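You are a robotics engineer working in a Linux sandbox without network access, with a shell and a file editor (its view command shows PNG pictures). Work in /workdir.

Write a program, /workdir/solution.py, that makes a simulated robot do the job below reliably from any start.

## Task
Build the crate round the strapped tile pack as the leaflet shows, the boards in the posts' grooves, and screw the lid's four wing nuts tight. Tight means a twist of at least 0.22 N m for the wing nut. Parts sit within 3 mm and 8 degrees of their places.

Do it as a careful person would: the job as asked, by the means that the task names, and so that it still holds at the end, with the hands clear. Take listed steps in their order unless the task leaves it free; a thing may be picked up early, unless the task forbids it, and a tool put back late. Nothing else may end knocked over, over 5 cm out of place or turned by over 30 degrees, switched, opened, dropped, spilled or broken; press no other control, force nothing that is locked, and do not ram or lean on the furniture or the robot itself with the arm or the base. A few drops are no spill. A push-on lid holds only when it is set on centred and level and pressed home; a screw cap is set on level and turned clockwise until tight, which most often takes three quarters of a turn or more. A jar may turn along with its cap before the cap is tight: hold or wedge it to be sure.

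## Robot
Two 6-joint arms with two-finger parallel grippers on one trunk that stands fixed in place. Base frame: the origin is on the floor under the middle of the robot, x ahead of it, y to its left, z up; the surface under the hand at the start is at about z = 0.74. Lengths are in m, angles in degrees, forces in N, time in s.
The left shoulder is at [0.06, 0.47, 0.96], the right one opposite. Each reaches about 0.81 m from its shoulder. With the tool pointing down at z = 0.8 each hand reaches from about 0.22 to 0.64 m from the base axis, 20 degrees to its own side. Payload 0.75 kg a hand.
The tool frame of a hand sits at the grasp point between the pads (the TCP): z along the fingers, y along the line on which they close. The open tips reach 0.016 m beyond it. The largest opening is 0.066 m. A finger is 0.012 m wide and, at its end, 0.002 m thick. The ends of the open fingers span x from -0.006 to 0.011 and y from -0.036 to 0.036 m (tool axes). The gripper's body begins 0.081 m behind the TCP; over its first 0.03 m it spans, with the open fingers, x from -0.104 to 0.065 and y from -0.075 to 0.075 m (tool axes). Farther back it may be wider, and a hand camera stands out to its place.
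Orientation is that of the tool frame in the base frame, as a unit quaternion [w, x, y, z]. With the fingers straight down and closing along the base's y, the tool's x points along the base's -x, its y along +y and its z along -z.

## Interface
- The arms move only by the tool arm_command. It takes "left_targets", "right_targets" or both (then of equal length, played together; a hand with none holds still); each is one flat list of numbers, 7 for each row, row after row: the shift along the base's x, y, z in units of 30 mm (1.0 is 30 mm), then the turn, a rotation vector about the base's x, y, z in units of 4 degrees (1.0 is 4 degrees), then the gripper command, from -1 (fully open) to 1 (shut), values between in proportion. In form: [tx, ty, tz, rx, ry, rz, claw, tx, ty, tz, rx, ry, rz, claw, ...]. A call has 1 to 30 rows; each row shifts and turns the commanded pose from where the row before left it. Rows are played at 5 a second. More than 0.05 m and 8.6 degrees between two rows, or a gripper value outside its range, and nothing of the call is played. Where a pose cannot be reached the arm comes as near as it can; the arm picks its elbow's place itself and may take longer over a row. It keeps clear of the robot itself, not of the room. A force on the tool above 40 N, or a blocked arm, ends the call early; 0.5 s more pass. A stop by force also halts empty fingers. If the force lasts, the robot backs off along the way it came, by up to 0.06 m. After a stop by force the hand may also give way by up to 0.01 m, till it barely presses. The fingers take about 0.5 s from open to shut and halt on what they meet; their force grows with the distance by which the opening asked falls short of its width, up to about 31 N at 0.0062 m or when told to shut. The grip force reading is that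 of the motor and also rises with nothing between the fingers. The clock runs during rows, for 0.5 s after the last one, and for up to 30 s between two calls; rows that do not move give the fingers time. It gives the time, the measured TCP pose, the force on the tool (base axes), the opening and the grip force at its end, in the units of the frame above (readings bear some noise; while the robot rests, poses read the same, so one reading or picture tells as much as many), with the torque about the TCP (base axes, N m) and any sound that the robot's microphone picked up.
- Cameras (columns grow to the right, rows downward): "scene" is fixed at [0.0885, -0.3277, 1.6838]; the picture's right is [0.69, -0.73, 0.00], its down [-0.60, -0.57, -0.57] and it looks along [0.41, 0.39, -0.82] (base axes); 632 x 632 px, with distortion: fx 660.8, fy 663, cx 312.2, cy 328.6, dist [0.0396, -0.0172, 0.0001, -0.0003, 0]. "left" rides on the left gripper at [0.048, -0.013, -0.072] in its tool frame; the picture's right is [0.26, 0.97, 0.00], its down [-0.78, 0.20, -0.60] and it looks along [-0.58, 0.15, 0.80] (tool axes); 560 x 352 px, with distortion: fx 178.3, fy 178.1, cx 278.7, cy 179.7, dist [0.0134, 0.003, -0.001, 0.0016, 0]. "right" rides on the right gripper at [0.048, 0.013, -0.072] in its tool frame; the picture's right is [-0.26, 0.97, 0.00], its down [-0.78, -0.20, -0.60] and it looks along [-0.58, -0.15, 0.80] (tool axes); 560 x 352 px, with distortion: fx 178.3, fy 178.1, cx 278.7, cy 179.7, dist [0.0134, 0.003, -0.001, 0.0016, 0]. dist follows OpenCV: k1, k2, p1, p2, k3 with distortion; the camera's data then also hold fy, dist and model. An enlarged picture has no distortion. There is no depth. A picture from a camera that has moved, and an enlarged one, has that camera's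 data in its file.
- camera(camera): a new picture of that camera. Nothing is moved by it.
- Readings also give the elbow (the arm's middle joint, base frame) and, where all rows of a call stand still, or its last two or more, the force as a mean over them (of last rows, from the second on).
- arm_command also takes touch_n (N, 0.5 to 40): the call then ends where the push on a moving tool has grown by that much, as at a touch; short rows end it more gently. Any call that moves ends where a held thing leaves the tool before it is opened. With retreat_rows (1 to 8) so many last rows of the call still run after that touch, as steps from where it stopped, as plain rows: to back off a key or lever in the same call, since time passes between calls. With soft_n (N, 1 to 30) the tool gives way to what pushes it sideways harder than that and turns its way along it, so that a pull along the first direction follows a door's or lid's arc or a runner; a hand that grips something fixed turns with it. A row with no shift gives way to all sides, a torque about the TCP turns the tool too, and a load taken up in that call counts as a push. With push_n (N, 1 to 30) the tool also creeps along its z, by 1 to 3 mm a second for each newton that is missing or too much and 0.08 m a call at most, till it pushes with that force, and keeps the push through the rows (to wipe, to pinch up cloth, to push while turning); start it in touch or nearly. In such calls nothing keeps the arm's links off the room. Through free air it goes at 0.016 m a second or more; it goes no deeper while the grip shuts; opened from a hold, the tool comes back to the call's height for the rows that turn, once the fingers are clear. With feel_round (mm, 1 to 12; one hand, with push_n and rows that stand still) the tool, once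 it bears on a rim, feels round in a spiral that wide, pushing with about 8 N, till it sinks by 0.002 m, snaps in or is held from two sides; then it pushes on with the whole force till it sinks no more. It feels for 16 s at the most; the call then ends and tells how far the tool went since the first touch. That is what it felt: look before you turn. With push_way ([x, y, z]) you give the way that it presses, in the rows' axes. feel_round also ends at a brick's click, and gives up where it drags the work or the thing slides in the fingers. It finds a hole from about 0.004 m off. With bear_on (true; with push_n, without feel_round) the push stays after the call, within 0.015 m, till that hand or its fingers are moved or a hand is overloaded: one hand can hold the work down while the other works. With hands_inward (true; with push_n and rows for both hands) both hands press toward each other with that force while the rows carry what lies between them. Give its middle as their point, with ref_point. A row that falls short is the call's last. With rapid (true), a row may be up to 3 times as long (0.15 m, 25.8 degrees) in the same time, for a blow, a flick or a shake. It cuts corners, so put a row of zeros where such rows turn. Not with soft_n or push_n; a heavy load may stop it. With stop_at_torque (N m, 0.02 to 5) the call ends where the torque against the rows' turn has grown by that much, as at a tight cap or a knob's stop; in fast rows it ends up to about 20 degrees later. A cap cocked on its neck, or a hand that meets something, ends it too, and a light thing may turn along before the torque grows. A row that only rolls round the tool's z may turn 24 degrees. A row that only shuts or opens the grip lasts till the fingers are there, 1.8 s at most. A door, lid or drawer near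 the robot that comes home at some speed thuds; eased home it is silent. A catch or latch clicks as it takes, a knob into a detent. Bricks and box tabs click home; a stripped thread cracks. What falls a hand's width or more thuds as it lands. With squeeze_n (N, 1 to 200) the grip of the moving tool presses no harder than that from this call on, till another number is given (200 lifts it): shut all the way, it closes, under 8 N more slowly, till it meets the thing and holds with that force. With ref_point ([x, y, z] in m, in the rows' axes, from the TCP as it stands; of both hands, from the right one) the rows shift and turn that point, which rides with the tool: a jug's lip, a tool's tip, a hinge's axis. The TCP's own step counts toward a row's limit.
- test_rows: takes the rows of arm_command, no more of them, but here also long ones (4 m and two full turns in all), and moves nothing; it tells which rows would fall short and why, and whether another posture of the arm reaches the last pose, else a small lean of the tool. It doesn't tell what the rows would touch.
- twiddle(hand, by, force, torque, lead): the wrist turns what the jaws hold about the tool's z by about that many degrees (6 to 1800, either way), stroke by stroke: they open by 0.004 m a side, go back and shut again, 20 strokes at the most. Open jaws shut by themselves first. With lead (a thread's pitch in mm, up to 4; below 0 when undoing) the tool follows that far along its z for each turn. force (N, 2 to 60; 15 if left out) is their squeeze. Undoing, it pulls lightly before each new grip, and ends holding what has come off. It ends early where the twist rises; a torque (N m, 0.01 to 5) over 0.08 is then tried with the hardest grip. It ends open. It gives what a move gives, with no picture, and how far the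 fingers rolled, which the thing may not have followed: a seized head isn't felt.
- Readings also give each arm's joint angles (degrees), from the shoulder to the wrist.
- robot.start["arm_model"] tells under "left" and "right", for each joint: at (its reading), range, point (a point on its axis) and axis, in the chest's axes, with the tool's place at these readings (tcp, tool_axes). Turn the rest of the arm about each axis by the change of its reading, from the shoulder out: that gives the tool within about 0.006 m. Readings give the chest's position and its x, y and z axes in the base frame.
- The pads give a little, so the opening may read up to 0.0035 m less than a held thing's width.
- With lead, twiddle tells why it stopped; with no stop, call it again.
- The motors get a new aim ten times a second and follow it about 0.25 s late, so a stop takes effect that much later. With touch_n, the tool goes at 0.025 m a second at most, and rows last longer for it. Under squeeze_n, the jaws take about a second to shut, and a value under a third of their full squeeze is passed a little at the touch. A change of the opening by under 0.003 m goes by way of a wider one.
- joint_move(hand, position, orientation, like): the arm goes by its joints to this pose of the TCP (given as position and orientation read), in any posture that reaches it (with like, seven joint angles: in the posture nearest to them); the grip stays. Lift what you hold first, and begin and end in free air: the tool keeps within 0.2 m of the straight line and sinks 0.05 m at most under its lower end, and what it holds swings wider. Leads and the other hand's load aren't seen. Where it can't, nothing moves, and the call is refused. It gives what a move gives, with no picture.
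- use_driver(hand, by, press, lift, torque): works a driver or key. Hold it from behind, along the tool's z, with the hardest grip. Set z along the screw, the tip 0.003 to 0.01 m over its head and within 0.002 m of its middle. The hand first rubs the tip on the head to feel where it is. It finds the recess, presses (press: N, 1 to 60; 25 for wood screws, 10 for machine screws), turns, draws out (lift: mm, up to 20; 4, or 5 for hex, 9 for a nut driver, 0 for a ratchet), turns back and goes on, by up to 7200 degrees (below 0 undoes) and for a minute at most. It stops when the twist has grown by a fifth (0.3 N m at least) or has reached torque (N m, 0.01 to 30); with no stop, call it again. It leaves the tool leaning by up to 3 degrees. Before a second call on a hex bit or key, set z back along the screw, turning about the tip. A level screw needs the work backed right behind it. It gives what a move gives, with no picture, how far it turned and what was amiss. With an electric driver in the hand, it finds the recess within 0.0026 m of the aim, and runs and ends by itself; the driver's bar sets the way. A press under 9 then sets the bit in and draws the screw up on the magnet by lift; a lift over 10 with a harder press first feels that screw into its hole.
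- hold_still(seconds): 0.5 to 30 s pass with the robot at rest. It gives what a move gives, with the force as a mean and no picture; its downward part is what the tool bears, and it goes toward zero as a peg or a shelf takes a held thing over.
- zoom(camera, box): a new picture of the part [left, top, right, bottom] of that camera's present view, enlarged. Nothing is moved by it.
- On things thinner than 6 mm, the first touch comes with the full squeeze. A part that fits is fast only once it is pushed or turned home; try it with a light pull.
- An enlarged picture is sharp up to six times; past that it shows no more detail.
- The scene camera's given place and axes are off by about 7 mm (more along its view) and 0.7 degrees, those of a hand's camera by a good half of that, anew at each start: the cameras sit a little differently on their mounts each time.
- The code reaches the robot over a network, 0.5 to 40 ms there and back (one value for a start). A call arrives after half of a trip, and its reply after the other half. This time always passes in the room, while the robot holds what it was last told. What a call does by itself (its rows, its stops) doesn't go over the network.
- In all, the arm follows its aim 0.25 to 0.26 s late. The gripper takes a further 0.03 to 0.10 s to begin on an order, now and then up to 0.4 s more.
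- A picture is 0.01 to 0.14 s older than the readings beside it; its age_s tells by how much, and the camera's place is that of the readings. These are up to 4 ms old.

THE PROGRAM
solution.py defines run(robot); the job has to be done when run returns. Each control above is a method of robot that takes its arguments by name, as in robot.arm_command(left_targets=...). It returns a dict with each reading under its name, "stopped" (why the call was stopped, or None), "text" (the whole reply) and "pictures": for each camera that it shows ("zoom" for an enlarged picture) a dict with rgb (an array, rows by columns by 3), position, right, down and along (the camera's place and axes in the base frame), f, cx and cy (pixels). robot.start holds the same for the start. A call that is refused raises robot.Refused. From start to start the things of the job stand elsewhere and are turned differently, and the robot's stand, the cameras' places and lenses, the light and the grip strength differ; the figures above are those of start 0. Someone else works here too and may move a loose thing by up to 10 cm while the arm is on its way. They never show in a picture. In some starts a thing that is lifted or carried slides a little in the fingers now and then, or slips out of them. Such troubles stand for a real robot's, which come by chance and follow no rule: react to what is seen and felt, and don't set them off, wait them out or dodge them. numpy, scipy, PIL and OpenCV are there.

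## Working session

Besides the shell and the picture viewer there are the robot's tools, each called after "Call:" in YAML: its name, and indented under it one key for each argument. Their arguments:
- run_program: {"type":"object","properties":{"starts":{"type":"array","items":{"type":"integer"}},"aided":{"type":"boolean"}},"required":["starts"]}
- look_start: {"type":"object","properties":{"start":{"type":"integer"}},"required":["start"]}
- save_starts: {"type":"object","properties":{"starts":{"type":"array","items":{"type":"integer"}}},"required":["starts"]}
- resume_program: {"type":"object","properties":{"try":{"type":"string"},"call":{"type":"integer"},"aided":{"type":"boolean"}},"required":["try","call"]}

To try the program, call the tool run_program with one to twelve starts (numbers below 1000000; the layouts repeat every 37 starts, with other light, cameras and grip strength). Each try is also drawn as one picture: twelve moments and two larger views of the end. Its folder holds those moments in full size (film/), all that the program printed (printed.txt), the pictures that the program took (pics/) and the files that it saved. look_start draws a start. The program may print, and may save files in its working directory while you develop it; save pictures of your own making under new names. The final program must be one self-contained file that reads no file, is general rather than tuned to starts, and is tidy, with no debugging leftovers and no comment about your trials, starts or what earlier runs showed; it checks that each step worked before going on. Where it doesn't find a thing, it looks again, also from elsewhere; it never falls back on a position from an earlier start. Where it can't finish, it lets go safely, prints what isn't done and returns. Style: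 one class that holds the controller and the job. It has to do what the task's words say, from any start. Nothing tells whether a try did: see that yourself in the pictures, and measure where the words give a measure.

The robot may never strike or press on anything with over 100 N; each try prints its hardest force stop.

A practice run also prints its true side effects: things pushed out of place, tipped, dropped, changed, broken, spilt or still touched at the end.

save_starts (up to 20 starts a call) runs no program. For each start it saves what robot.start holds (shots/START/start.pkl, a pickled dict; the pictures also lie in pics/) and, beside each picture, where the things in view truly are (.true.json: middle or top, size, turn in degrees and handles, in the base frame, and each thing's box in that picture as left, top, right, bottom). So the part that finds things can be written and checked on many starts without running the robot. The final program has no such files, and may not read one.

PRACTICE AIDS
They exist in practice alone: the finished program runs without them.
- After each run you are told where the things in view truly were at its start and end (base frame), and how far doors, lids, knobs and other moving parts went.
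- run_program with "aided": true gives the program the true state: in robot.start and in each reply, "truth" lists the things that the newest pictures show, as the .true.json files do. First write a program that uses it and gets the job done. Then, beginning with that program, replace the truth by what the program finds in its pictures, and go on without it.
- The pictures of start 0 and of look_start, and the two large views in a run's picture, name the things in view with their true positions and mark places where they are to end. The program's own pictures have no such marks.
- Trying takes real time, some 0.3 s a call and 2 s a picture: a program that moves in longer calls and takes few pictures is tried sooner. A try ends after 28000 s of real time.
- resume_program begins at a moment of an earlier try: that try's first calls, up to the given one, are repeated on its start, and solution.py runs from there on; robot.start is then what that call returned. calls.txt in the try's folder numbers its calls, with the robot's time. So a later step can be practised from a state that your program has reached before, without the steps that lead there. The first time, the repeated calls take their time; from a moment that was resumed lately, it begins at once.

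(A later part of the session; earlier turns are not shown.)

```bash
cd /workdir; wc -l src/*.py; cat src/build.sh; cat src/a_geometry.py src/b_shapes.py
```

```text
   176 src/a_geometry.py
   166 src/b_shapes.py
   331 src/c_vision.py
   205 src/d_room.py
   241 src/e_control.py
   200 src/f_look.py
   361 src/g_handle.py
   274 src/h_job.py
  1954 total
cd /workdir/src; cat [a-z]_*.py > ../dev/crate.py
"""Builds the tile crate with two soft arms, guided by the hand cameras."""
import contextlib
import functools
import itertools
from types import SimpleNamespace as Record

import cv2
import numpy as np
from scipy.sparse import coo_matrix, csgraph

MM = 0.001
DEG = np.pi / 180
UP = np.array([0.0, 0.0, 1.0])
TABLE = 0.74
HANDS = ("left", "right")
WORK_AREA = np.array([[0.15, -0.7], [0.88, 0.78]])

SHOULDER = {"left": np.array([0.06, 0.47, 0.96]), "right": np.array([0.06, -0.47, 0.96])}
JOINT_SIGNS = {"left": np.array([-1, 1, 1, -1, 1, -1]), "right": np.ones(6)}
UPPER_ARM, FOREARM, HAND_LENGTH, ARM_BEND = 0.30585, 0.3, 0.1997, np.arctan2(0.05955, 0.3)
JOINT_LOW = np.array([-150, -95, 28, -120, 15, -166]) * DEG
JOINT_HIGH = np.array([150, 66, 165, 120, 120, 166]) * DEG
BENT = 42 * DEG


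# ---------------------------------------------------------------- poses and arm kinematics

def rotation(vector):
    return cv2.Rodrigues(np.asarray(vector, float))[0]


def rotation_vector(R):
    """Rotation vector of R, exact also for very small turns."""
    v = np.array([R[2, 1] - R[1, 2], R[0, 2] - R[2, 0], R[1, 0] - R[0, 1]]) / 2
    return v if np.linalg.norm(v) < 1e-3 and np.trace(R) > 0 else cv2.Rodrigues(R)[0].ravel()


def turn_y(a):
    c, s = np.cos(a), np.sin(a)
    return np.array([[c, 0, s], [0, 1, 0], [-s, 0, c]])


def turn_z(a):
    c, s = np.cos(a), np.sin(a)
    return np.array([[c, -s, 0], [s, c, 0], [0, 0, 1]])


def pose(place=(0, 0, 0), R=None):
    T = np.eye(4)
    T[:3, 3] = place
    if R is not None:
        T[:3, :3] = R
    return T


def inverse(T):
    return pose(-T[:3, :3].T @ T[:3, 3], T[:3, :3].T)


def apply(T, points):
    return np.asarray(points) @ T[:3, :3].T + T[:3, 3]


def raised(T, height):
    return pose(UP * height) @ T


def on_table(x, y, yaw):
    return pose([x, y, TABLE], turn_z(yaw))


def yaw_of(T):
    return np.arctan2(T[1, 0], T[0, 0])


def levelled(T, foot=0.0):
    """The pose set upright, that high above the table."""
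    return raised(on_table(*T[:2, 3], yaw_of(T)), foot)


def wrapped(angle, period=2 * np.pi):
    return (angle + period / 2) % period - period / 2


def unit(v):
    return v / np.linalg.norm(v)


def small_pose(x):
    return pose(x[:3], rotation(x[3:]))


def pose_change(T):
    return np.r_[T[:3, 3], rotation_vector(T[:3, :3])]


def between(A, B, share):
    turn = rotation_vector(B[:3, :3] @ A[:3, :3].T)
    return pose(A[:3, 3] + (B[:3, 3] - A[:3, 3]) * share, rotation(turn * share) @ A[:3, :3])


def apart(A, B):
    """Distance and angle between two poses."""
    x = pose_change(inverse(A) @ B)
    return np.linalg.norm(x[:3]), np.linalg.norm(x[3:])


def pointing(place, heading, tilt):
    """Tool pose whose fingers point down, leaning by tilt toward the heading."""
    return pose(place, turn_z(heading) @ turn_y(np.pi - tilt))


def arm_chain(stand, q):
    """Tool pose, elbow, wrist and the six joint axes of the arm whose shoulder has the pose stand."""
    waist = stand[:3, :3] @ turn_z(q[0])
    elbow = stand[:3, 3] + (waist @ turn_y(q[1] + ARM_BEND))[:, 2] * UPPER_ARM
    forearm = waist @ turn_y(q[1] + q[2])
    wrist = elbow + forearm[:, 2] * FOREARM
    rolled = forearm @ turn_z(q[3])
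    R = rolled @ turn_y(q[4]) @ turn_z(q[5])
    axes = np.array([waist[:, 2], waist[:, 1], waist[:, 1], forearm[:, 2], rolled[:, 1], R[:, 2]])
    return pose(wrist + R[:, 2] * HAND_LENGTH, R), elbow, wrist, axes


def tool_at(stand, q):
    return arm_chain(stand, q)[0]


def joints_for(stand, T):
    """Elbow-up joint angles for the tool pose T; the arm is stretched toward a pose that is too far."""
    T = inverse(stand) @ T
    wrist = T[:3, 3] - HAND_LENGTH * T[:3, 2]
    d = min(max(np.linalg.norm(wrist), 0.02), UPPER_ARM + FOREARM - 1e-6)
    lean = np.arctan2(np.hypot(wrist[0], wrist[1]), wrist[2])
    waist = np.arctan2(wrist[1], wrist[0])
    shoulder = lean - np.arccos((UPPER_ARM ** 2 + d * d - FOREARM ** 2) / (2 * UPPER_ARM * d)) - ARM_BEND
    pitch = lean + np.arccos((FOREARM ** 2 + d * d - UPPER_ARM ** 2) / (2 * FOREARM * d))
    M = (turn_z(waist) @ turn_y(pitch)).T @ T[:3, :3]
    return np.array([waist, shoulder, pitch - shoulder, np.arctan2(M[1, 2], M[0, 2]),
                     np.arctan2(np.hypot(M[0, 2], M[1, 2]), M[2, 2]), np.arctan2(M[2, 1], -M[2, 0])])


def within_reach(q):
    return bool(((q > JOINT_LOW) & (q < JOINT_HIGH)).all())


def sag_and_play(q):
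    """How far each joint hangs behind its aim by weight, and how far friction lets it stop to either side of that."""
    T, elbow, wrist, _ = arm_chain(pose(), q)
    at_elbow, at_wrist, at_tool = np.array([elbow, wrist, T[:3, 3]]) @ turn_z(q[0])[:, 0]
    sag = [0, -2.5 * at_wrist - 0.6 * (at_tool - at_wrist), -1.3 * (at_wrist - at_elbow) - 0.5 * (at_tool - at_wrist), 0, 0, 0]
    return np.array(sag) * DEG, np.array([0.14, 0.6 + abs(at_wrist), 0.4, 0.14, 0.28, 0.13]) * DEG


def reading_pose(reply, hand):
    w, *v = reply[hand + "_orientation"]
    return pose(reply[hand + "_position"], rotation(unit(np.array(v)) * 2 * np.arctan2(np.linalg.norm(v), w)))


def reading_joints(reply, hand):
    """Joint angles that agree best with both the angles and the tool pose of a reply."""
    q = np.delete(reply[hand + "_joint angles"], 2) * DEG * JOINT_SIGNS[hand]
    (T, elbow, wrist, axes), read = arm_chain(pose(SHOULDER[hand]), q), reading_pose(reply, hand)
    levers = T[:3, 3] - np.array([SHOULDER[hand]] * 2 + [elbow] + [wrist] * 3)
    slopes = np.vstack([10 * np.cross(axes, levers).T, axes.T, np.eye(6)])
    errors = np.r_[10 * (read - T)[:3, 3], rotation_vector(read[:3, :3] @ T[:3, :3].T), np.zeros(6)]
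    return q + np.linalg.lstsq(slopes, errors, rcond=None)[0]


def claw_for(gap):
    return float(np.clip(1 - 2 * gap / 0.066, -1, 1))


def picture_pose(picture):
    u, _, vt = np.linalg.svd(np.array([picture["right"], picture["down"], picture["along"]]).T)
    return pose(picture["position"], u @ vt)


# ---------------------------------------------------------------- shapes of the parts (given in mm)

def rectangle(x0, x1, y0, y1):
    return [(x0, y0), (x1, y0), (x1, y1), (x0, y1)]


def prism(corners, z0, z1):
    """Edges of an upright prism."""
    sides = list(zip(corners, corners[1:] + corners[:1]))
    return [(*a, z, *b, z) for a, b in sides for z in (z0, z1)] + [(*a, z0, *a, z1) for a in corners]


def circle(x, y, z, radius, count=16):
    """A level circle as short tangents."""
    angles = np.arange(count) * 2 * np.pi / count
    return [(x + radius * c + 0.1 * s, y + radius * s - 0.1 * c, z, x + radius * c - 0.1 * s, y + radius * s + 0.1 * c, z)
            for c, s in zip(np.cos(angles), np.sin(angles))]


def solid(x0, x1, y0, y1, z0, z1):
    return min(x0, x1), min(y0, y1), min(z0, z1), max(x0, x1), max(y0, y1), max(z0, z1)


def box_corners(low, high):
    return np.array(list(itertools.product(*zip(low, high))))


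def measured(points, tangents, solids, rods):
    low, high = solids[:, :3].min(0), solids[:, 3:].max(0)
    return Record(points=points, tangents=tangents, solids=solids, rods=rods, low=low, high=high,
                  centre=(low + high) / 2, radius=np.linalg.norm(high - low) / 2, corners=box_corners(low, high))


def make_shape(edges, solids, spacing, rods=()):
    """Points along the edges with their directions, the solid boxes, and upright cylinders (x, y, z0, z1, r)."""
    edges = np.array(edges, float) * MM
    span = edges[:, 3:] - edges[:, :3]
    length = np.linalg.norm(span, axis=1)
    counts = np.maximum(1, np.round(length / (spacing * MM))).astype(int)
    index = np.repeat(np.arange(len(edges)), counts)
    share = np.concatenate([(np.arange(n) + 0.5) / n for n in counts])
    return measured(edges[index, :3] + span[index] * share[:, None], (span / length[:, None])[index],
                    np.array(solids, float) * MM, np.array(rods, float).reshape(-1, 5) * MM)


def joined(things):
    """One shape from things that stand square to each other; the first one gives the rods."""
    boxes = [apply(thing.T, thing.shape.solids.reshape(-1, 2, 3)) for thing in things]
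    return measured(np.vstack([apply(thing.T, thing.shape.points) for thing in things]),
                    np.vstack([thing.shape.tangents @ thing.T[:3, :3].T for thing in things]),
                    np.vstack([np.c_[box.min(1), box.max(1)] for box in boxes]), things[0].shape.rods)


def base_shape():
    edges = (prism(rectangle(-100, 100, -80, 80), 16.5, 27.9) + prism(rectangle(-58.5, 58.5, -21, 21), 28, 43.8)
             + prism(rectangle(-50.7, 50.7, -13.1, 13.1), 28, 43.8))
    solids, rods = [solid(-100, 100, -80, 80, 16.5, 27.9)], []
    for a in (-1, 1):
        edges += prism(rectangle(a * 59.6, a * 92.3, -79.8, 79.8), 0, 16.5)
        solids += [solid(a * 59.6, a * 92.3, -79.8, 79.8, 0, 16.5), solid(-58.5, 58.5, a * 13.1, a * 21, 27, 43.8),
                   solid(a * 50.7, a * 58.5, -21, 21, 27, 43.8)]
        for b in (-1, 1):
            x, y = 75 * a, 55 * b
            bracket = [(-8, 15.7), (15.7, 15.7), (15.7, -8), (18.4, -8), (18.4, 18.4), (-8, 18.4)]
            edges += prism([(x + a * u, y + b * v) for u, v in bracket], 28, 35.5) + circle(x, y, 151, 3, 8)
            solids += [solid(x - 2.6, x + 2.6, y - 2.6, y + 2.6, 28, 150.9),
                       solid(x - 8 * a, x + 18.4 * a, y + 15.7 * b, y + 18.4 * b, 27, 35.5),
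                       solid(x + 15.7 * a, x + 18.4 * a, y - 8 * b, y + 18.4 * b, 27, 35.5)]
            rods.append((x, y, 28, 149, 3.7))
    return make_shape(edges, solids, 3, rods)


def rod_end_shape(x, y):
    """The end of one of the base's rods, which stands out above the lid."""
    return make_shape(circle(x, y, 151, 3, 24), [solid(x - 2.6, x + 2.6, y - 2.6, y + 2.6, 140, 150.9)], 1, [(x, y, 140, 149.5, 3.7)])


def post_shape():
    """The grooves are in the +x and +y faces."""
    corners = [(-15, -15), (15, -15), (15, -4.6), (8, -4.6), (8, 4.6), (15, 4.6),
               (15, 15), (4.6, 15), (4.6, 8), (-4.6, 8), (-4.6, 15), (-15, 15)]
    edges = prism(corners, 0, 104) + circle(0, 0, 104, 4.5) + circle(0, 0, 0, 4.5)
    return make_shape(edges, [solid(-15, 8, -15, 8, 0, 104), solid(-15, 15, -15, -4.6, 0, 104),
                              solid(-15, -4.6, -15, 15, 0, 104), solid(4.6, 15, 4.6, 15, 0, 104)], 2.5)


def notches_shape():
    """The edges on a post's top that tell its four sides apart."""
    ends = [(15, -4.6, 8, -4.6), (8, -4.6, 8, 4.6), (8, 4.6, 15, 4.6), (-15, -4.6, -15, 4.6)]
    edges = [edge for x0, y0, x1, y1 in ends for edge in ((x0, y0, 104, x1, y1, 104), (y0, x0, 104, y1, x1, 104))]
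    return make_shape(edges, [solid(-15, 15, -15, 15, 102, 104)], 1)


def board_shape(length, chamfer=1.2):
    low, high = np.array([-length / 2, -4, 0]), np.array([length / 2, 4, 52])
    edges, solids = [], []
    for inset in chamfer * (1 - np.eye(3)):
        corners = box_corners(low + inset, high - inset)
        edges += [(*a, *b) for a, b in itertools.combinations(corners, 2) if (a != b).sum() == 1 and inset[a != b] > 0]
        solids.append((*corners[0], *corners[-1]))
    return make_shape(edges, solids, 2.5)


def rack_shape():
    """The stretch of a rack that holds one board."""
    solids = [solid(-30, 30, -20, 20, 0, 8), solid(-30, 30, -10.6, -4.6, 0, 22), solid(-30, 30, 4.6, 10.6, 0, 22)]
    return make_shape(prism(rectangle(-30, 30, -20, 20), 0, 8), solids, 4)


def pack_shape():
    edges = prism(rectangle(-49.3, 49.3, -11.7, 11.7), 0, 99.7)
    for x in (-30, -22, 22, 30):
        edges += [(x, -12, 100, x, 12, 100), (x, -12, 0, x, -12, 100), (x, 12, 0, x, 12, 100)]
    return make_shape(edges, [solid(-49.3, 49.3, -11.7, 11.7, 0, 99.7)], 3)


def lid_shape():
    edges = prism(rectangle(-94.8, 94.8, -74.8, 74.8), 0.2, 7.9) + prism(rectangle(-34.5, 34.5, -10.8, 10.8), 8, 31.7)
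    for x, y in itertools.product((-75, 75), (-55, 55)):
        edges += circle(x, y, 8, 4.9)
    return make_shape(edges, [solid(-94.8, 94.8, -74.8, 74.8, 0.2, 7.9), solid(-34.5, 34.5, -10.8, 10.8, 7, 31.7)], 3)


def nut_shape():
    """The wings stand out along x."""
    edges, solids = circle(0, 0, 8.5, 4.25, 20) + circle(0, 0, 8.5, 8.9, 28), [solid(-6.3, 6.3, -6.3, 6.3, 0, 8.4)]
    wing = [(6.3, 8.5), (12.5, 19.7), (17, 19.7), (19, 16), (19, 10)]
    for a in (-1, 1):
        edges += [(a * x0, y, z0, a * x1, y, z1) for (x0, z0), (x1, z1) in zip(wing, wing[1:]) for y in (-2.1, 2.1)]
        edges += [(a * 19, -2.1, 16, a * 19, 2.1, 16)]
        solids += [solid(a * 6.4, a * 12.5, -2.1, 2.1, 3, 9.5), solid(a * 12.5, a * 17, -2.1, 2.1, 7, 19.7),
                   solid(a * 10, a * 19, -2.1, 2.1, 9, 15), solid(-3, 3, 0, a * 8.3, 0, 8.4)]
    return make_shape(edges, solids, 1.2)


def leaflet_shape():
    def on_face(y, up):
        return up * 0.52, y, up * 0.854

    edges = [(*on_face(-y, up), *on_face(y, up)) for y, up in ((211, 1), (203, 96), (203, 184), (203, 271), (211, 301))]
    edges += [(*on_face(y, 0), *on_face(y, 301)) for y in (-211, 211)]
    return make_shape(edges, [solid(up * 0.52 + 2, 313 - up * 0.52, -210, 210, 0, up * 0.854) for up in range(10, 299, 16)], 8)


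def plate_shape():
    """The robot's own plate, which carries the arms, in the base frame."""
    return make_shape([(180, -600, 835, 180, 600, 835)], [solid(0, 181, -600, 600, 760, 836)], 100)


@functools.lru_cache(maxsize=None)
def gripper_shape(opening):
    """The gripper in the tool's axes, with the fingers that many mm apart."""
    profile = [(16, -3, 8, 2), (8, -6, 9, 6), (0, -9, 10, 10), (-10, -14, 12.5, 15), (-20, -19, 15, 20),
               (-30, -24, 18, 25), (-42, -31, 27, 28), (-56, -31, 27, 28), (-73, -25, 19, 28)]
    levels = np.r_[np.arange(16, -32, -4), -37, -44, -56, -73]
    x0, x1, thick = (np.interp(-levels, [-row[0] for row in profile], [row[k] for row in profile]) for k in (1, 2, 3))
    solids = [solid(x0[k], x1[k], side * opening / 2, side * (opening / 2 + thick[k]), levels[k], levels[k - 1])
              for k in range(1, len(levels)) for side in (-1, 1)]
    edges = [edge for box in solids for edge in prism(rectangle(box[0], box[3], box[1], box[4]), box[2], box[5])[1:8:2]]
    body = [solid(-26, 18, -75, 75, -100, -73), solid(15, 66, -25, 25, -95, -73), solid(-43, 20, -32, 32, -230, -100),
            solid(-116, -40, -28, 28, -140, -97)]
    for x0, y0, z0, x1, y1, z1 in body:
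        edges += prism(rectangle(x0, x1, y0, y1), z0, z1) + [(x, y0, z1, x, y1, z1) for x in np.arange(x0 + 11, x1, 11)]
    return make_shape(edges, solids + body, 7)
```

```bash
cd /workdir; cat src/c_vision.py src/d_room.py
```

```text
# ---------------------------------------------------------------- fitting shapes to pictures

def make_view(picture, camera, screens=(), doubt=None):
    """An undistorted picture with its gradients, the camera's pose and its doubt, and the things that hide parts of it."""
    lab = cv2.cvtColor(picture["rgb"].astype(np.float32) / 255, cv2.COLOR_RGB2Lab)
    gx, gy = gradients(lab)
    return Record(rgb=picture["rgb"], lab=lab, gx=gx, gy=gy, camera=camera, doubt=doubt, screens=list(screens),
                  focal=picture["f"], middle=np.array([picture["cx"], picture["cy"]]), size=np.array(lab.shape[1::-1]))


def gradients(lab):
    smooth = cv2.GaussianBlur(lab, (0, 0), 0.6)
    return cv2.Sobel(smooth, -1, 1, 0, scale=1 / 8), cv2.Sobel(smooth, -1, 0, 1, scale=1 / 8)


def pixels(view, points):
    """Pixels of points that are given in the camera's axes."""
    return view.middle + view.focal * points[..., :2] / np.maximum(points[..., 2:], 1e-3)


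def blocked(points, eye, solids, shrink):
    """Which sight lines from the eye to the points pass through one of the boxes."""
    ray = points - eye
    ray[np.abs(ray) < 1e-9] = 1e-9
    t0 = (solids[None, :, :3] + shrink - eye) / ray[:, None]
    t1 = (solids[None, :, 3:] - shrink - eye) / ray[:, None]
    near, far = np.minimum(t0, t1).max(2), np.maximum(t0, t1).min(2)
    return ((near < far) & (near < 1) & (near > 0)).any(1)


def outline(shape, eye):
    """Edge points and directions of a shape, with the flanks of its cylinders as seen from the eye."""
    points, tangents = [shape.points], [shape.tangents]
    for x, y, z0, z1, radius in shape.rods:
        way = eye[:2] - [x, y]
        flank = np.arccos(min(radius / np.hypot(*way), 1))
        heights = np.arange(z1 - MM, z0, -2.5 * MM)
        for a in np.arctan2(way[1], way[0]) + np.array([-flank, flank]):
            points.append(np.c_[np.tile([x + radius * np.cos(a), y + radius * np.sin(a)], (len(heights), 1)), heights])
            tangents.append(np.tile(UP, (len(heights), 1)))
    return np.vstack(points), np.vstack(tangents)


def seen_edges(view, shape, T, others=()):
    """The edge points of a shape at T that the view shows: their places, pixels and normals in the picture."""
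    M = inverse(view.camera) @ T
    eye = inverse(M)[:3, 3]
    points, tangents = outline(shape, eye)
    local = apply(M, points)
    uv = pixels(view, local)
    along = pixels(view, local + tangents @ M[:3, :3].T * 1e-4) - uv
    length = np.linalg.norm(along, axis=1) + 1e-12
    keep = (local[:, 2] > 0.01) & (uv > 2).all(1) & (uv < view.size - 3).all(1)
    keep &= length * local[:, 2] > 0.15e-4 * view.focal
    keep[keep] = ~blocked(points[keep], eye, shape.solids, 0.15 * MM)
    for other in itertools.chain(view.screens, others):
        N = inverse(other.T) @ T
        start, end = apply(N, eye), apply(N, shape.centre)
        share = np.clip((other.shape.centre - start) @ (end - start) / ((end - start) @ (end - start)), 0, 1)
        if np.linalg.norm(start + share * (end - start) - other.shape.centre) < other.shape.radius + shape.radius:
            keep[keep] = ~blocked(apply(N, points[keep]), start, other.shape.solids, 0.0)
    normals = np.c_[-along[:, 1], along[:, 0]] / length[:, None]
    return Record(points=points[keep], local=local[keep], uv=uv[keep], normals=normals[keep], R=M[:3, :3])


def edge_peaks(view, seen, reach):
    """Offsets and strengths of the picture's edges along the normals of the seen points."""
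    steps = np.arange(-reach - 1, reach + 2)
    grid = (seen.uv[:, None] + seen.normals[:, None] * steps[None, :, None]).astype(np.float32)
    gx, gy = (cv2.remap(g, grid, None, cv2.INTER_LINEAR) for g in (view.gx, view.gy))
    nx, ny = seen.normals[:, 0, None, None], seen.normals[:, 1, None, None]
    across, along = np.linalg.norm(gx * nx + gy * ny, axis=2), np.linalg.norm(gy * nx - gx * ny, axis=2)
    before, here, after = across[:, :-2], across[:, 1:-1], across[:, 2:]
    peak = (here >= before) & (here > after)
    offsets = steps[1:-1] + np.where(peak, 0.5 * (before - after) / np.minimum(before - 2 * here + after, -1e-6), 0)
    strength = np.maximum(here - 1.5 * along[:, 1:-1], 0) * peak
    return offsets, strength ** 2 / (strength ** 2 + 4)


def edge_matches(view, thing, others, reach):
    """The edges within reach of a thing's outline, and how the outline moves with the thing and with the camera."""
    seen = seen_edges(view, thing.shape, thing.T, others)
    if not len(seen.points):
        return None
    n, local = seen.normals, seen.local
    slope = np.c_[n, -(n * local[:, :2]).sum(1) / local[:, 2]] * view.focal / local[:, 2:]
    own, scale = slope @ seen.R, view.focal / np.median(local[:, 2])
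    width = int(np.clip(np.ceil(reach * scale), 2, 40))
    offset, strength = edge_peaks(view, seen, width)
    levers, facing = seen.points - thing.shape.centre, own[:, :2] ** 2 / (own ** 2).sum(1, keepdims=True)
    return Record(by_thing=np.c_[own, np.cross(levers, own)], offset=offset, strength=strength,
                  sides=np.c_[facing * (levers[:, :2] > 0), facing * (levers[:, :2] < 0)],
                  by_camera=-np.c_[slope, np.cross(local, slope)], width=width, blur=max(0.8, 0.25 * MM * scale))


def fit_things(views, things, reaches=(4, 2, 1, 0.6), others=()):
    """Moves things, and the cameras that are in doubt, until the things' edges lie on those of the views.

    A thing's spread is how far it may lie from where it was: three shifts and three turns about its middle, in its own
    axes. Each fit has the pose, the count of its edge points in view, the share of them that were found (score), that
    share on its weakest side, and the information matrix.
    """
    fits = [Record(shape=thing.shape, T=thing.T) for thing in things]
    views = [Record(**vars(view)) for view in views]
    doubt = next((view.doubt for view in views if view.doubt is not None), np.ones(6))
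    stiffness = 1 / np.concatenate([thing.spread for thing in things] + [doubt]) ** 2
    moved = np.zeros(len(stiffness))
    for reach in reaches:
        matches = []
        for view, (k, fit) in itertools.product(views, enumerate(fits)):
            match = edge_matches(view, fit, [*others, *fits[:k], *fits[k + 1:]], reach * MM)
            if match:
                match.thing, match.J = k, np.zeros((len(match.offset), len(moved)))
                match.J[:, 6 * k:6 * k + 6] = match.by_thing
                match.J[:, -6:] = match.by_camera * (view.doubt is not None)
                matches.append(match)
        x = np.zeros(len(moved))
        for narrowing in np.geomspace(0.6, 0.15, 6):
            information, pull = np.diag(stiffness), -stiffness * moved
            for m in matches:
                sigma = max(0.5, m.width * narrowing)
                weight = m.strength * np.exp(-(m.offset - (m.J @ x)[:, None]) ** 2 / (2 * sigma ** 2))
                total = weight.sum(1)
                trust = total / (total + 0.3) / (4 * sigma ** 2)
                information += m.J.T @ (m.J * trust[:, None])
                pull += m.J.T @ (trust * (weight * m.offset).sum(1) / (total + 1e-9))
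            x = np.linalg.solve(information, pull)
        moved += x
        for fit, step in zip(fits, x.reshape(-1, 6)):
            fit.T = fit.T @ pose(fit.shape.centre) @ small_pose(step) @ pose(-fit.shape.centre)
        for view in views:
            view.camera = view.camera @ small_pose(x[-6:] * (view.doubt is not None))
    for k, fit in enumerate(fits):
        own = [m for m in matches if m.thing == k]
        found = np.concatenate([[], *((m.strength * np.exp(-(m.offset - (m.J @ x)[:, None]) ** 2 / (2 * m.blur ** 2))).max(1) for m in own)])
        sides = np.vstack([np.zeros((0, 4)), *(m.sides for m in own)])
        fit.count, fit.score, fit.weakest = len(found), found.sum() / max(len(found), 1), (found @ sides / (sides.sum(0) + 1)).min()
        fit.information, fit.views = information[6 * k:6 * k + 6, 6 * k:6 * k + 6], views
    return fits


def fit_shape(views, shape, T, spread, reaches=(4, 2, 1, 0.6), others=()):
    return fit_things(views, [Record(shape=shape, T=T, spread=spread)], reaches, others)[0]


def best_fit(views, shape, starts, spread, reaches, others=(), good=0.58):
    """The best of the fits from several poses; that from the first is taken if it is good or nearly the best."""
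    first = fit_shape(views, shape, starts[0], spread, reaches, others)
    if first.score > good:
        return first
    rest = max((fit_shape(views, shape, T, spread, reaches, others) for T in starts[1:]), key=lambda fit: fit.score, default=first)
    return rest if rest.score > first.score + 0.06 else first


def round_about(T, distance):
    """A pose, and eight more at that distance round it on the level."""
    return [T] + [pose(distance * turn_z(k * np.pi / 4)[0]) @ T for k in range(8)]


def spread_of(shift, height, tilt, yaw):
    """A spread from mm and degrees."""
    return np.array([shift * MM, shift * MM, height * MM, tilt * DEG, tilt * DEG, yaw * DEG])


def edge_layers(gx, gy, blur):
    """For eight directions, how much more edge there is near each pixel than round about."""
    layers, xx, xy, yy = [], (gx * gx).sum(2), (gx * gy).sum(2), (gy * gy).sum(2)
    for k in range(8):
        c, s = np.float32(np.cos(k * np.pi / 8)), np.float32(np.sin(k * np.pi / 8))
        across = np.clip(c * c * xx + 2 * c * s * xy + s * s * yy, 0, xx + yy)
        g = np.maximum(np.sqrt(across) - 1.5 * np.sqrt(xx + yy - across), 0)
        edge = cv2.GaussianBlur(cv2.dilate(g * g / (g * g + 9), np.ones((3, 3))), (0, 0), blur)
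        layers.append(edge - 0.7 * cv2.blur(edge, (31, 31)))
    return np.array(layers)


def layer_of(normals):
    return np.round(np.arctan2(normals[:, 1], normals[:, 0]) / (np.pi / 8)).astype(int) % 8


def slid_poses(view, shape, T, radius, others=(), count=3):
    """The poses, turned about the camera by up to radius pixels, at which the shape lies best on the picture."""
    seen = seen_edges(view, shape, T, others)
    if not len(seen.points):
        return []
    layers = np.pad(edge_layers(view.gx, view.gy, 2.0), ((0, 0), (radius, radius), (radius, radius)))
    votes = np.zeros((2 * radius + 1,) * 2, np.float32)
    for (u, v), k in zip(np.round(seen.uv).astype(int), layer_of(seen.normals)):
        votes += layers[k, v:v + 2 * radius + 1, u:u + 2 * radius + 1]
    rows, columns = np.nonzero(votes == cv2.dilate(votes, np.ones((9, 9))))
    start, poses = seen.uv.mean(0) - view.middle, []
    for i in np.argsort(-votes[rows, columns])[:count]:
        end = start + [columns[i] - radius, rows[i] - radius]
        turn = np.cross(unit(np.r_[start, view.focal]), unit(np.r_[end, view.focal]))
        poses.append(view.camera @ pose(R=rotation(turn)) @ inverse(view.camera) @ T)
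    return poses


# ---------------------------------------------------------------- searching pictures for parts

def make_kind(shape, number, period, cell, least, colour=None, spots=(), foot=0.0, heading=0.0):
    """A kind of part: how many there are, the turn after which it looks the same, and how it is recognised.

    cell is the grain of the search in mm, least the lowest score that counts, spots are places of the given colour.
    """
    return Record(shape=shape, number=number, period=period * DEG, cell=cell * MM, least=least, colour=colour,
                  spots=np.array(spots, float).reshape(-1, 3) * MM, foot=foot * MM, heading=heading)


KINDS = {
    "base": make_kind(base_shape(), 1, 180, 2.5, 0.45, "wood", [(0, 50, 28), (0, -50, 28)]),
    "leaflet": make_kind(leaflet_shape(), 1, 60, 5, 0.35),
    "lid": make_kind(lid_shape(), 1, 180, 2.5, 0.45, "wood", [(60, 0, 8), (-60, 0, 8)]),
    "pack": make_kind(pack_shape(), 1, 180, 1.5, 0.4, "green", [(12, 0, 100), (-12, 0, 100)]),
    "post": make_kind(post_shape(), 4, 360, 1, 0.45, "wood", [(-9, -9, 104), (10, -10, 104), (-10, 10, 104)]),
    "long board": make_kind(board_shape(132), 4, 180, 1.3, 0.33, "wood", [(x, 0, 52) for x in (-58, -20, 20, 58)], 8),
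    "short board": make_kind(board_shape(92), 4, 180, 1.3, 0.33, "wood", [(x, 0, 52) for x in (-38, 0, 38)], 8),
    "nut": make_kind(nut_shape(), 4, 180, 0.9, 0.3, "grey", [(0, 0, 8.5), (0, 6, 8.5), (0, -6, 8.5)]),
}
BASE, RACK, PLATE, NOTCHES = KINDS["base"].shape, rack_shape(), plate_shape(), notches_shape()
CRATE = make_shape(prism(rectangle(-100, 100, -80, 80), 0, 170), [solid(-100, 100, -80, 80, 0, 170)], 10)


def colour_mask(lab, colour):
    richness = np.hypot(lab[..., 1], lab[..., 2]) / (lab[..., 0] + 16)
    if colour == "wood":
        return (richness > 0.24) & (lab[..., 2] > lab[..., 1])
    return lab[..., 1] < -1 if colour == "green" else richness < 0.27


def top_edges(shape, cell):
    """The level edges that show from above, thinned out, as points and normals for each of the main heights."""
    p, boxes = shape.points[:, None], shape.solids
    under = ((p[..., :2] > boxes[:, :2] - 0.5 * MM) & (p[..., :2] < boxes[:, 3:5] + 0.5 * MM)).all(2)
    keep = (np.abs(shape.tangents[:, 2]) < 0.01) & ~(under & (boxes[:, 5] > p[..., 2] + 2 * MM)).any(1)
    points, normals = shape.points[keep], shape.tangents[keep] @ turn_z(np.pi / 2)
    levels = np.round(points[:, 2] / (2 * cell))
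    heights, counts = np.unique(levels, return_counts=True)
    stride = int(np.ceil(len(points) / 90))
    return [(points[levels == z][::stride], normals[levels == z][::stride]) for z in heights[counts > 0.1 * len(points)]]


def from_above(view, image, height, low, cell, size):
    """What the picture shows of a level plane, on a grid whose columns and rows run along x and y."""
    M = inverse(view.camera)
    K = np.array([[view.focal, 0, view.middle[0]], [0, view.focal, view.middle[1]], [0, 0, 1]])
    H = K @ np.c_[M[:3, :2] * cell, apply(M, [*low, height])]
    return cv2.warpPerspective(image, H, size, flags=cv2.INTER_LINEAR | cv2.WARP_INVERSE_MAP)


def likely_poses(view, kind, area, taken=(), count=8):
    """The places and turns on the table, within an area (low and high corner), where the view looks most like the kind."""
    shape, cell, z = kind.shape, kind.cell, TABLE + kind.foot
    rays = np.c_[(box_corners((0, 0), view.size) - view.middle) / view.focal, np.ones(4)] @ view.camera[:3, :3].T
    spots = view.camera[:2, 3] + rays[:, :2] * (view.camera[2, 3] - z) / np.maximum(-rays[:, 2:], 0.05)
    low, high = np.maximum(area[0], spots.min(0) - 0.05), np.minimum(area[1], spots.max(0) + 0.05)
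    if (high - low).min() < 4 * cell:
        return []
    border = int(np.hypot(*np.maximum(shape.high, -shape.low)[:2]) / cell) + 2
    columns, rows = ((high - low) / cell).astype(int).tolist()
    grid = (low - border * cell, cell, (columns + 2 * border, rows + 2 * border))
    shrink = cell * view.focal / np.linalg.norm(view.camera[:3, 3] - [*(low + high) / 2, z])
    lab = cv2.GaussianBlur(view.lab, (0, 0), max(0.3, 0.4 * shrink))

    def shifted(image, points):
        return [image[..., v:v + rows:2, u:u + columns:2] for u, v in np.round(points[:, :2] / cell).astype(int) + border]

    templates = []
    for points, normals in top_edges(shape, cell):
        inside = cv2.erode(from_above(view, np.ones(lab.shape[:2], np.uint8), z + points[0, 2], *grid), np.ones((7, 7)))
        gx, gy = (g * inside[..., None] for g in gradients(from_above(view, lab, z + points[0, 2], *grid)))
        templates.append((points, normals, edge_layers(gx, gy, 1.0)))
    free = np.ones(grid[2][::-1], np.uint8)
    if kind.colour:
        painted = colour_mask(from_above(view, lab, z + kind.spots[0, 2], *grid), kind.colour)
        free = cv2.dilate(painted.astype(np.uint8), np.ones((3, 3)))
    for thing in taken:
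        footprint = (apply(thing.T, thing.shape.corners)[:, :2] - grid[0]) / cell
        cv2.fillConvexPoly(free, cv2.convexHull(footprint.astype(np.int32)), 0)
    yaws = kind.heading + np.linspace(-0.5, 0.5, int(kind.period * border / 2.5), endpoint=False) * kind.period
    best, best_yaw = np.zeros((2, (rows + 1) // 2, (columns + 1) // 2), np.float32)
    for yaw in yaws:
        R, votes = turn_z(yaw).T, np.zeros_like(best)
        for points, normals, layers in templates:
            for piece, k in zip(shifted(layers, points @ R), layer_of(normals @ R)):
                votes += piece[k]
        for piece in shifted(free, kind.spots @ R):
            votes *= piece
        best_yaw[votes > best] = yaw
        best = np.maximum(best, votes)
    floor = max(0.4 * best.max(), 0.1 * sum(len(points) for points, _, _ in templates))
    v, u = np.nonzero((best == cv2.dilate(best, np.ones((7, 7)))) & (best > floor))
    return [raised(on_table(*(low + 2 * cell * np.array([u[i], v[i]])), best_yaw[v[i], u[i]]), kind.foot)
            for i in np.argsort(-best[v, u])[:count]]


def overlapping(a, b):
    """Whether the middle or an end of one thing lies over the footprint of the other."""
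    for one, other in ((a, b), (b, a)):
        probes = one.shape.centre + np.outer([-0.3, 0, 0.3], [one.shape.high[0] - one.shape.low[0], 0, 0])
        p = apply(inverse(other.T) @ one.T, probes)[:, :2]
        if ((p > other.shape.low[:2] - 4 * MM) & (p < other.shape.high[:2] + 4 * MM)).all(1).any():
            return True
    return False


def find_parts(view, kind, number, area, known=(), slack=1.0):
    """Up to that many places, apart from the known things, where a part of the kind may stand; the likeliest first.

    slack widens the heights and tilts allowed, for cameras whose poses are less sure.
    """
    spread, grain = spread_of(8, 1.5 * slack, 0.4 * slack, 8), kind.cell / MM
    fits = [fit_shape([view], kind.shape, T, spread, (3 * grain * slack, 3 * grain, 2 * grain, grain, 0.6), known)
            for T in likely_poses(view, kind, area, known, number + 3)]
    chosen, size = [], len(kind.shape.points)
    for fit in sorted(fits, key=lambda fit: -fit.score * fit.count / (fit.count + 0.1 * size)):
        if fit.score > 0.7 * kind.least and fit.count > 0.15 * size and not any(overlapping(fit, other) for other in [*known, *chosen]):
            chosen.append(fit)
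    return chosen[:number]


def closest_fit(view, kind, starts, others, reaches):
    """The fit of a part that stands at about one of the poses or, if it is a post, is turned from there by quarter turns."""
    fit = best_fit([view], kind.shape, starts, spread_of(4, 1, 0.5, 4), reaches, others)
    if kind is KINDS["post"]:
        turns = [fit.T @ pose(R=turn_z(k * np.pi / 2)) for k in range(4)]
        T = max(turns, key=lambda T: fit_shape([view], NOTCHES, T, spread_of(0.2, 0.2, 0.1, 0.3), (0.6,), others).score)
        fit = fit_shape([view], kind.shape, T, spread_of(2, 1, 0.5, 2), reaches[-2:], others)
    return fit


# ---------------------------------------------------------------- room to move, holds and seats

MAP_CORNER, MAP_SIZE = np.array([0.0, -0.9]), (1100, 1800)
TIGHT, ROOMY, WIDE = (2, 1.5), (4, 2), (16, 18)
HAND_BALLS = np.array([(0, -30, -20), (0, 30, -20), (0, -50, -85), (0, 50, -85), (40, 0, -85), (-85, 0, -118),
                       (-10, 0, -130), (-10, 0, -190)]) * MM
PAD, FINGERTIP = np.array([2, 0, 8]) * MM, np.array([8, 0, 16]) * MM
RELEASE = 7 * MM
STROKE = np.array([-75, 145]) * DEG
TWIST = 0.31
WING_LAG = 55 * DEG
QUICK_STROKES = 9
CAMERA_DOUBT = spread_of(2, 2, 0.4, 0.4)


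def height_map(things, margins):
    """The height of what stands on each square millimetre of the table, grown sideways and upward by the margins."""
    heights, pieces = np.full(MAP_SIZE, TABLE, np.float32), []
    for thing in things:
        pieces += [(apply(thing.T, box_corners(box[:3], box[3:])), margins[0]) for box in thing.shape.solids]
        pieces += [(apply(thing.T, [(x, y, z1)] * 2), margins[0] + r / MM) for x, y, _, z1, r in thing.shape.rods]
    for corners, margin in sorted(pieces, key=lambda piece: piece[0][:, 2].max()):
        hull = cv2.convexHull(np.round((corners[:, :2] - MAP_CORNER) / MM).astype(np.int32)[:, ::-1].copy())
        cv2.fillConvexPoly(heights, hull, float(corners[:, 2].max()))
        cv2.polylines(heights, [hull], True, float(corners[:, 2].max()), int(2 * margin))
    return heights + margins[1] * MM


def room_map(things, front):
    """How far each square millimetre of the table is from the things and from the line x = front."""
    free = height_map(things, (1, 0)) < TABLE + MM
    free[:int((front - MAP_CORNER[0]) / MM)] = False
    return cv2.distanceTransform(free.astype(np.uint8), cv2.DIST_L2, 5) * MM


def looked_up(chart, points):
    cells = np.clip(np.round((points[..., :2] - MAP_CORNER) / MM).astype(int), 0, np.array(MAP_SIZE) - 1)
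    return chart[cells[..., 0], cells[..., 1]]


def rise_to_clear(heights, points):
    """How far the points have to rise to be above the map; less than zero where they are."""
    return float((looked_up(heights, points) - points[:, 2]).max())


def spread_on_table(places, points):
    """Where points lie that ride on things at the given places (x, y, yaw)."""
    x, y, yaw = np.moveaxis(places, -1, 0)[..., None]
    c, s = np.cos(yaw), np.sin(yaw)
    return np.stack([x + c * points[:, 0] - s * points[:, 1], y + s * points[:, 0] + c * points[:, 1]], axis=-1)


def footprint(shape, spacing=0.016):
    """Points all over the patch of table that a shape covers."""
    return np.array(list(itertools.product(*(np.linspace(low, high, int((high - low) / spacing) + 2)
                                             for low, high in zip(shape.low[:2], shape.high[:2])))))


def cheapest_paths(tolls, start):
    """Costs from the start to all cells of a grid with a toll for each cell, and the cell before each on the way."""
    cells, links = np.arange(tolls.size).reshape(tolls.shape), []
    for step in list(itertools.product((-1, 0, 1), repeat=tolls.ndim))[:3 ** tolls.ndim // 2]:
        a, b = (cells[tuple(slice(max(way * d, 0), n + min(way * d, 0)) for d, n in zip(step, tolls.shape))].ravel() for way in (1, -1))
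        costs = (tolls.flat[a] + tolls.flat[b]) / 2 * np.linalg.norm(step)
        links.append(np.array([costs, a, b])[:, costs < np.inf])
    costs, a, b = np.hstack(links)
    graph = coo_matrix((costs, (a.astype(int), b.astype(int))), (tolls.size,) * 2)
    return csgraph.dijkstra(graph, directed=False, indices=start, return_predecessors=True)


def without(things, *left_out):
    return [thing for thing in things if not any(thing is other for other in left_out)]


def built_on(T, parts):
    """Seated parts as things, for a base that has the pose T."""
    return [Record(shape=part.shape, T=T @ part.seat, spread=spread_of(2, 1, 0.5, 2)) for part in parts]


def arm_points(stand, q, gap, load=None):
    """Points on the gripper, on the underside of the forearm, and on a load that is given in the tool's axes."""
    T, elbow, wrist, axes = arm_chain(stand, q)
    forearm = np.linspace(wrist, elbow, 12)[:, None] + np.outer([-0.03, 0, 0.03], axes[1]) - 0.04 * UP
    points = gripper_shape(round(gap / MM)).points
    return np.vstack([apply(T, points if load is None else np.vstack([points, load])), forearm.reshape(-1, 3)])


def arm_balls(stand, q):
    """Middles of balls, 4 cm in radius, that cover an arm from the elbow on."""
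    T, elbow, wrist, _ = arm_chain(stand, q)
    return np.vstack([apply(T, HAND_BALLS), np.linspace(wrist, elbow, 6)])


def swept_balls(arm, goals):
    return np.vstack([arm_balls(arm.stand, joints_for(arm.stand, goal)) for goal in goals])


def room_between(balls, others):
    return np.linalg.norm(balls[:, None] - others, axis=2).min() - 0.08


def make_holds(places, headings, width, opening, heavy=False):
    """Ways to hold a part: the tool's pose in the part's axes, leaning about the line on which the fingers close."""
    return [Record(G=pointing(np.array(place) * MM, heading * DEG, tilt * DEG) @ pose(-PAD), width=width * MM,
                   opening=opening * MM, tilt=tilt, heavy=heavy, square=None,
                   cost=abs(tilt) / 30 + (tilt / 45) ** 2 + (abs(place[0]) + place[2] - places[0][2]) / 25 + 0.3 * (tilt < 0))
            for place in places for heading in headings for tilt in range(-60, 61, 10)]


def aslant(hold, angle):
    """A hold that leans sideways by some degrees, for a part that is too far for the square one."""
    G = raised(hold.G @ pose(PAD, rotation([angle * DEG, 0, 0])) @ pose(-PAD), min(abs(angle) * 0.3, 4) * MM)
    return Record(G=G, width=hold.width, opening=hold.opening + abs(angle) * 0.35 * MM, tilt=hold.tilt, heavy=hold.heavy,
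                  square=hold, cost=hold.cost + abs(angle) / 4)


HOLDS = {
    "pack": make_holds([(0, 0, 82)], (0, 180), 23.5, 42, heavy=True),
    "post": make_holds([(0, 0, 72), (0, 0, 87)], (0, 90, 180, 270), 30, 46),
    "long board": make_holds([(x, 0, 41) for x in (-40, -20, 0, 20, 40)], (0, 180), 8, 24),
    "short board": make_holds([(x, 0, 41) for x in (-24, -12, 0, 12, 24)], (0, 180), 8, 24),
    "lid": make_holds([(0, 0, 22)], (0, 180), 21.6, 40),
    "nut": (make_holds([(0, -1, 13)], [90], 38, 52) + make_holds([(0, 1, 13)], [270], 38, 52)
            + make_holds([(-15.5, 0, 16.5), (15.5, 0, 16.5)], (0, 180), 4.2, 26)),
}
CORNERS = [(-75, -55), (75, -55), (75, 55), (-75, 55)]
LID_SPOTS = np.array([(0, 45, 140), (0, -45, 140), (66, 0, 140), (-66, 0, 140)]) * MM
PRESS_SPOTS = np.array([*itertools.product((-45, 0, 45), (-62, 62), [140]), *itertools.product((-82, 82), (-22, 22), [140])]) * MM
ROD_HOLDS = [Record(G=pointing(np.array([*corner, 130]) * MM, heading * DEG, tilt * DEG) @ pose(-PAD), width=7.4 * MM,
                    opening=28 * MM, heavy=False, square=None, cost=tilt / 60, corner=(corner[0] * MM, corner[1] * MM))
             for corner in CORNERS for heading in range(0, 360, 20) for tilt in range(0, 61, 15)]


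FEET = {name: np.array(points) * MM for name, points in {
    "pack": [(-49, 0, 0), (49, 0, 0)], "post": [(0, 0, 0)], "long board": [(-64, 0, 0), (64, 0, 0)],
    "short board": [(-44, 0, 0), (44, 0, 0)], "lid": [(-75, -55, 0), (75, -55, 0), (75, 55, 0), (-75, 55, 0)], "nut": [(0, 0, 0)]}.items()}


def easiest_first(ways):
    return sorted((way for way in ways if way.cost < np.inf), key=lambda way: way.cost)


def stretch_cost(elbow):
    """How awkward an arm is whose elbow is bent no more than that."""
    return np.maximum(0.0, 55 - elbow / DEG) / 15 + (np.maximum(0.0, 44 - elbow / DEG) / 4) ** 2


def least_costs(ways, poses):
    """For each pose of a part and each way of holding it, a cost that it cannot be cheaper than."""
    costs = []
    for way in ways:
        wrist = (way.hold.square or way.hold).G @ [0, 0, -HAND_LENGTH, 1]
        spans = np.linalg.norm((poses @ wrist)[:, :3] + 0.045 * UP - way.arm.stand[:3, 3], axis=1)
        elbows = ARM_BEND + np.arccos(np.clip((spans ** 2 - UPPER_ARM ** 2 - FOREARM ** 2) / (2 * UPPER_ARM * FOREARM), -1, 1))
        costs.append(way.cost + (way.hold.square or way.hold).cost + np.where(elbows > JOINT_LOW[2], stretch_cost(elbows), np.inf))
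    return np.array(costs).T


def clearing(part, hold):
    """How far above a hold the tool has its fingertips well clear of the part's top."""
    return apply(part.T, part.shape.corners)[:, 2].max() - apply(part.T @ hold.G, PAD)[2] + 0.017


def gripping(arm, hold):
    return arm.gap > 1.2 * MM and abs(arm.gap - hold.width + MM) < 3.5 * MM


def burdened(arm):
    return arm.held is not None and arm.hold.heavy


def standing_hold(arm):
    """The tool's pose in the axes of its part, raised where the fingertips would reach below the part's foot."""
    G = inverse(arm.grip)
    return raised(G, max(0, 3 * MM - apply(G, gripper_shape(round(arm.gap / MM)).points)[:, 2].min()))


def centred(grip, hold):
    """A part's pose in the tool's axes, once the closing fingers have squared it up between them."""
    normal = grip[:3, :3] @ hold.G[:3, 1]
    squared = pose(PAD) @ pose(R=rotation(np.cross(normal, [0, 1, 0]))) @ pose(-PAD) @ grip
    return pose([0, -apply(squared, hold.G[:3, 3])[1], 0]) @ squared


def make_seat(kind, place, yaws, mouth, play, hover=18, fall=0, bite=2.5):
    """A part's place in the crate, in mm.

    mouth is the height at which the part begins to be guided, bite how far below that it surely is, play how far off it
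    may come to the mouth, and fall how far it may slide down by itself.
    """
    return Record(kind=kind, poses=[pose(np.array(place) * MM, turn_z(yaw * DEG)) for yaw in yaws],
                  mouth=mouth * MM, play=play * MM, hover=hover * MM, fall=fall * MM, bite=bite * MM)


STEPS = [
    ("the tile pack", [make_seat("pack", (0, 0, 28), (0, 180), 44, 1.3)]),
    ("the posts", [make_seat("post", (*corner, 28), [90 * k], 151, 0.9) for k, corner in enumerate(CORNERS)]),
    *((name, [make_seat("short board", (x, 0, z), (90, 270), 132, 1.0, 30, 55) for x in (-75, 75)]
       + [make_seat("long board", (0, y, z), (0, 180), 132, 1.0, 30, 55) for y in (-55, 55)])
      for name, z in (("the lower boards", 28), ("the upper boards", 80))),
    ("the lid", [make_seat("lid", (0, 0, 132), (0, 180), 151, 1.0)]),
    ("the wing nuts", [make_seat("nut", (*corner, 140), range(0, 360, 15), 151, 0.8, bite=1.3) for corner in CORNERS]),
]
```

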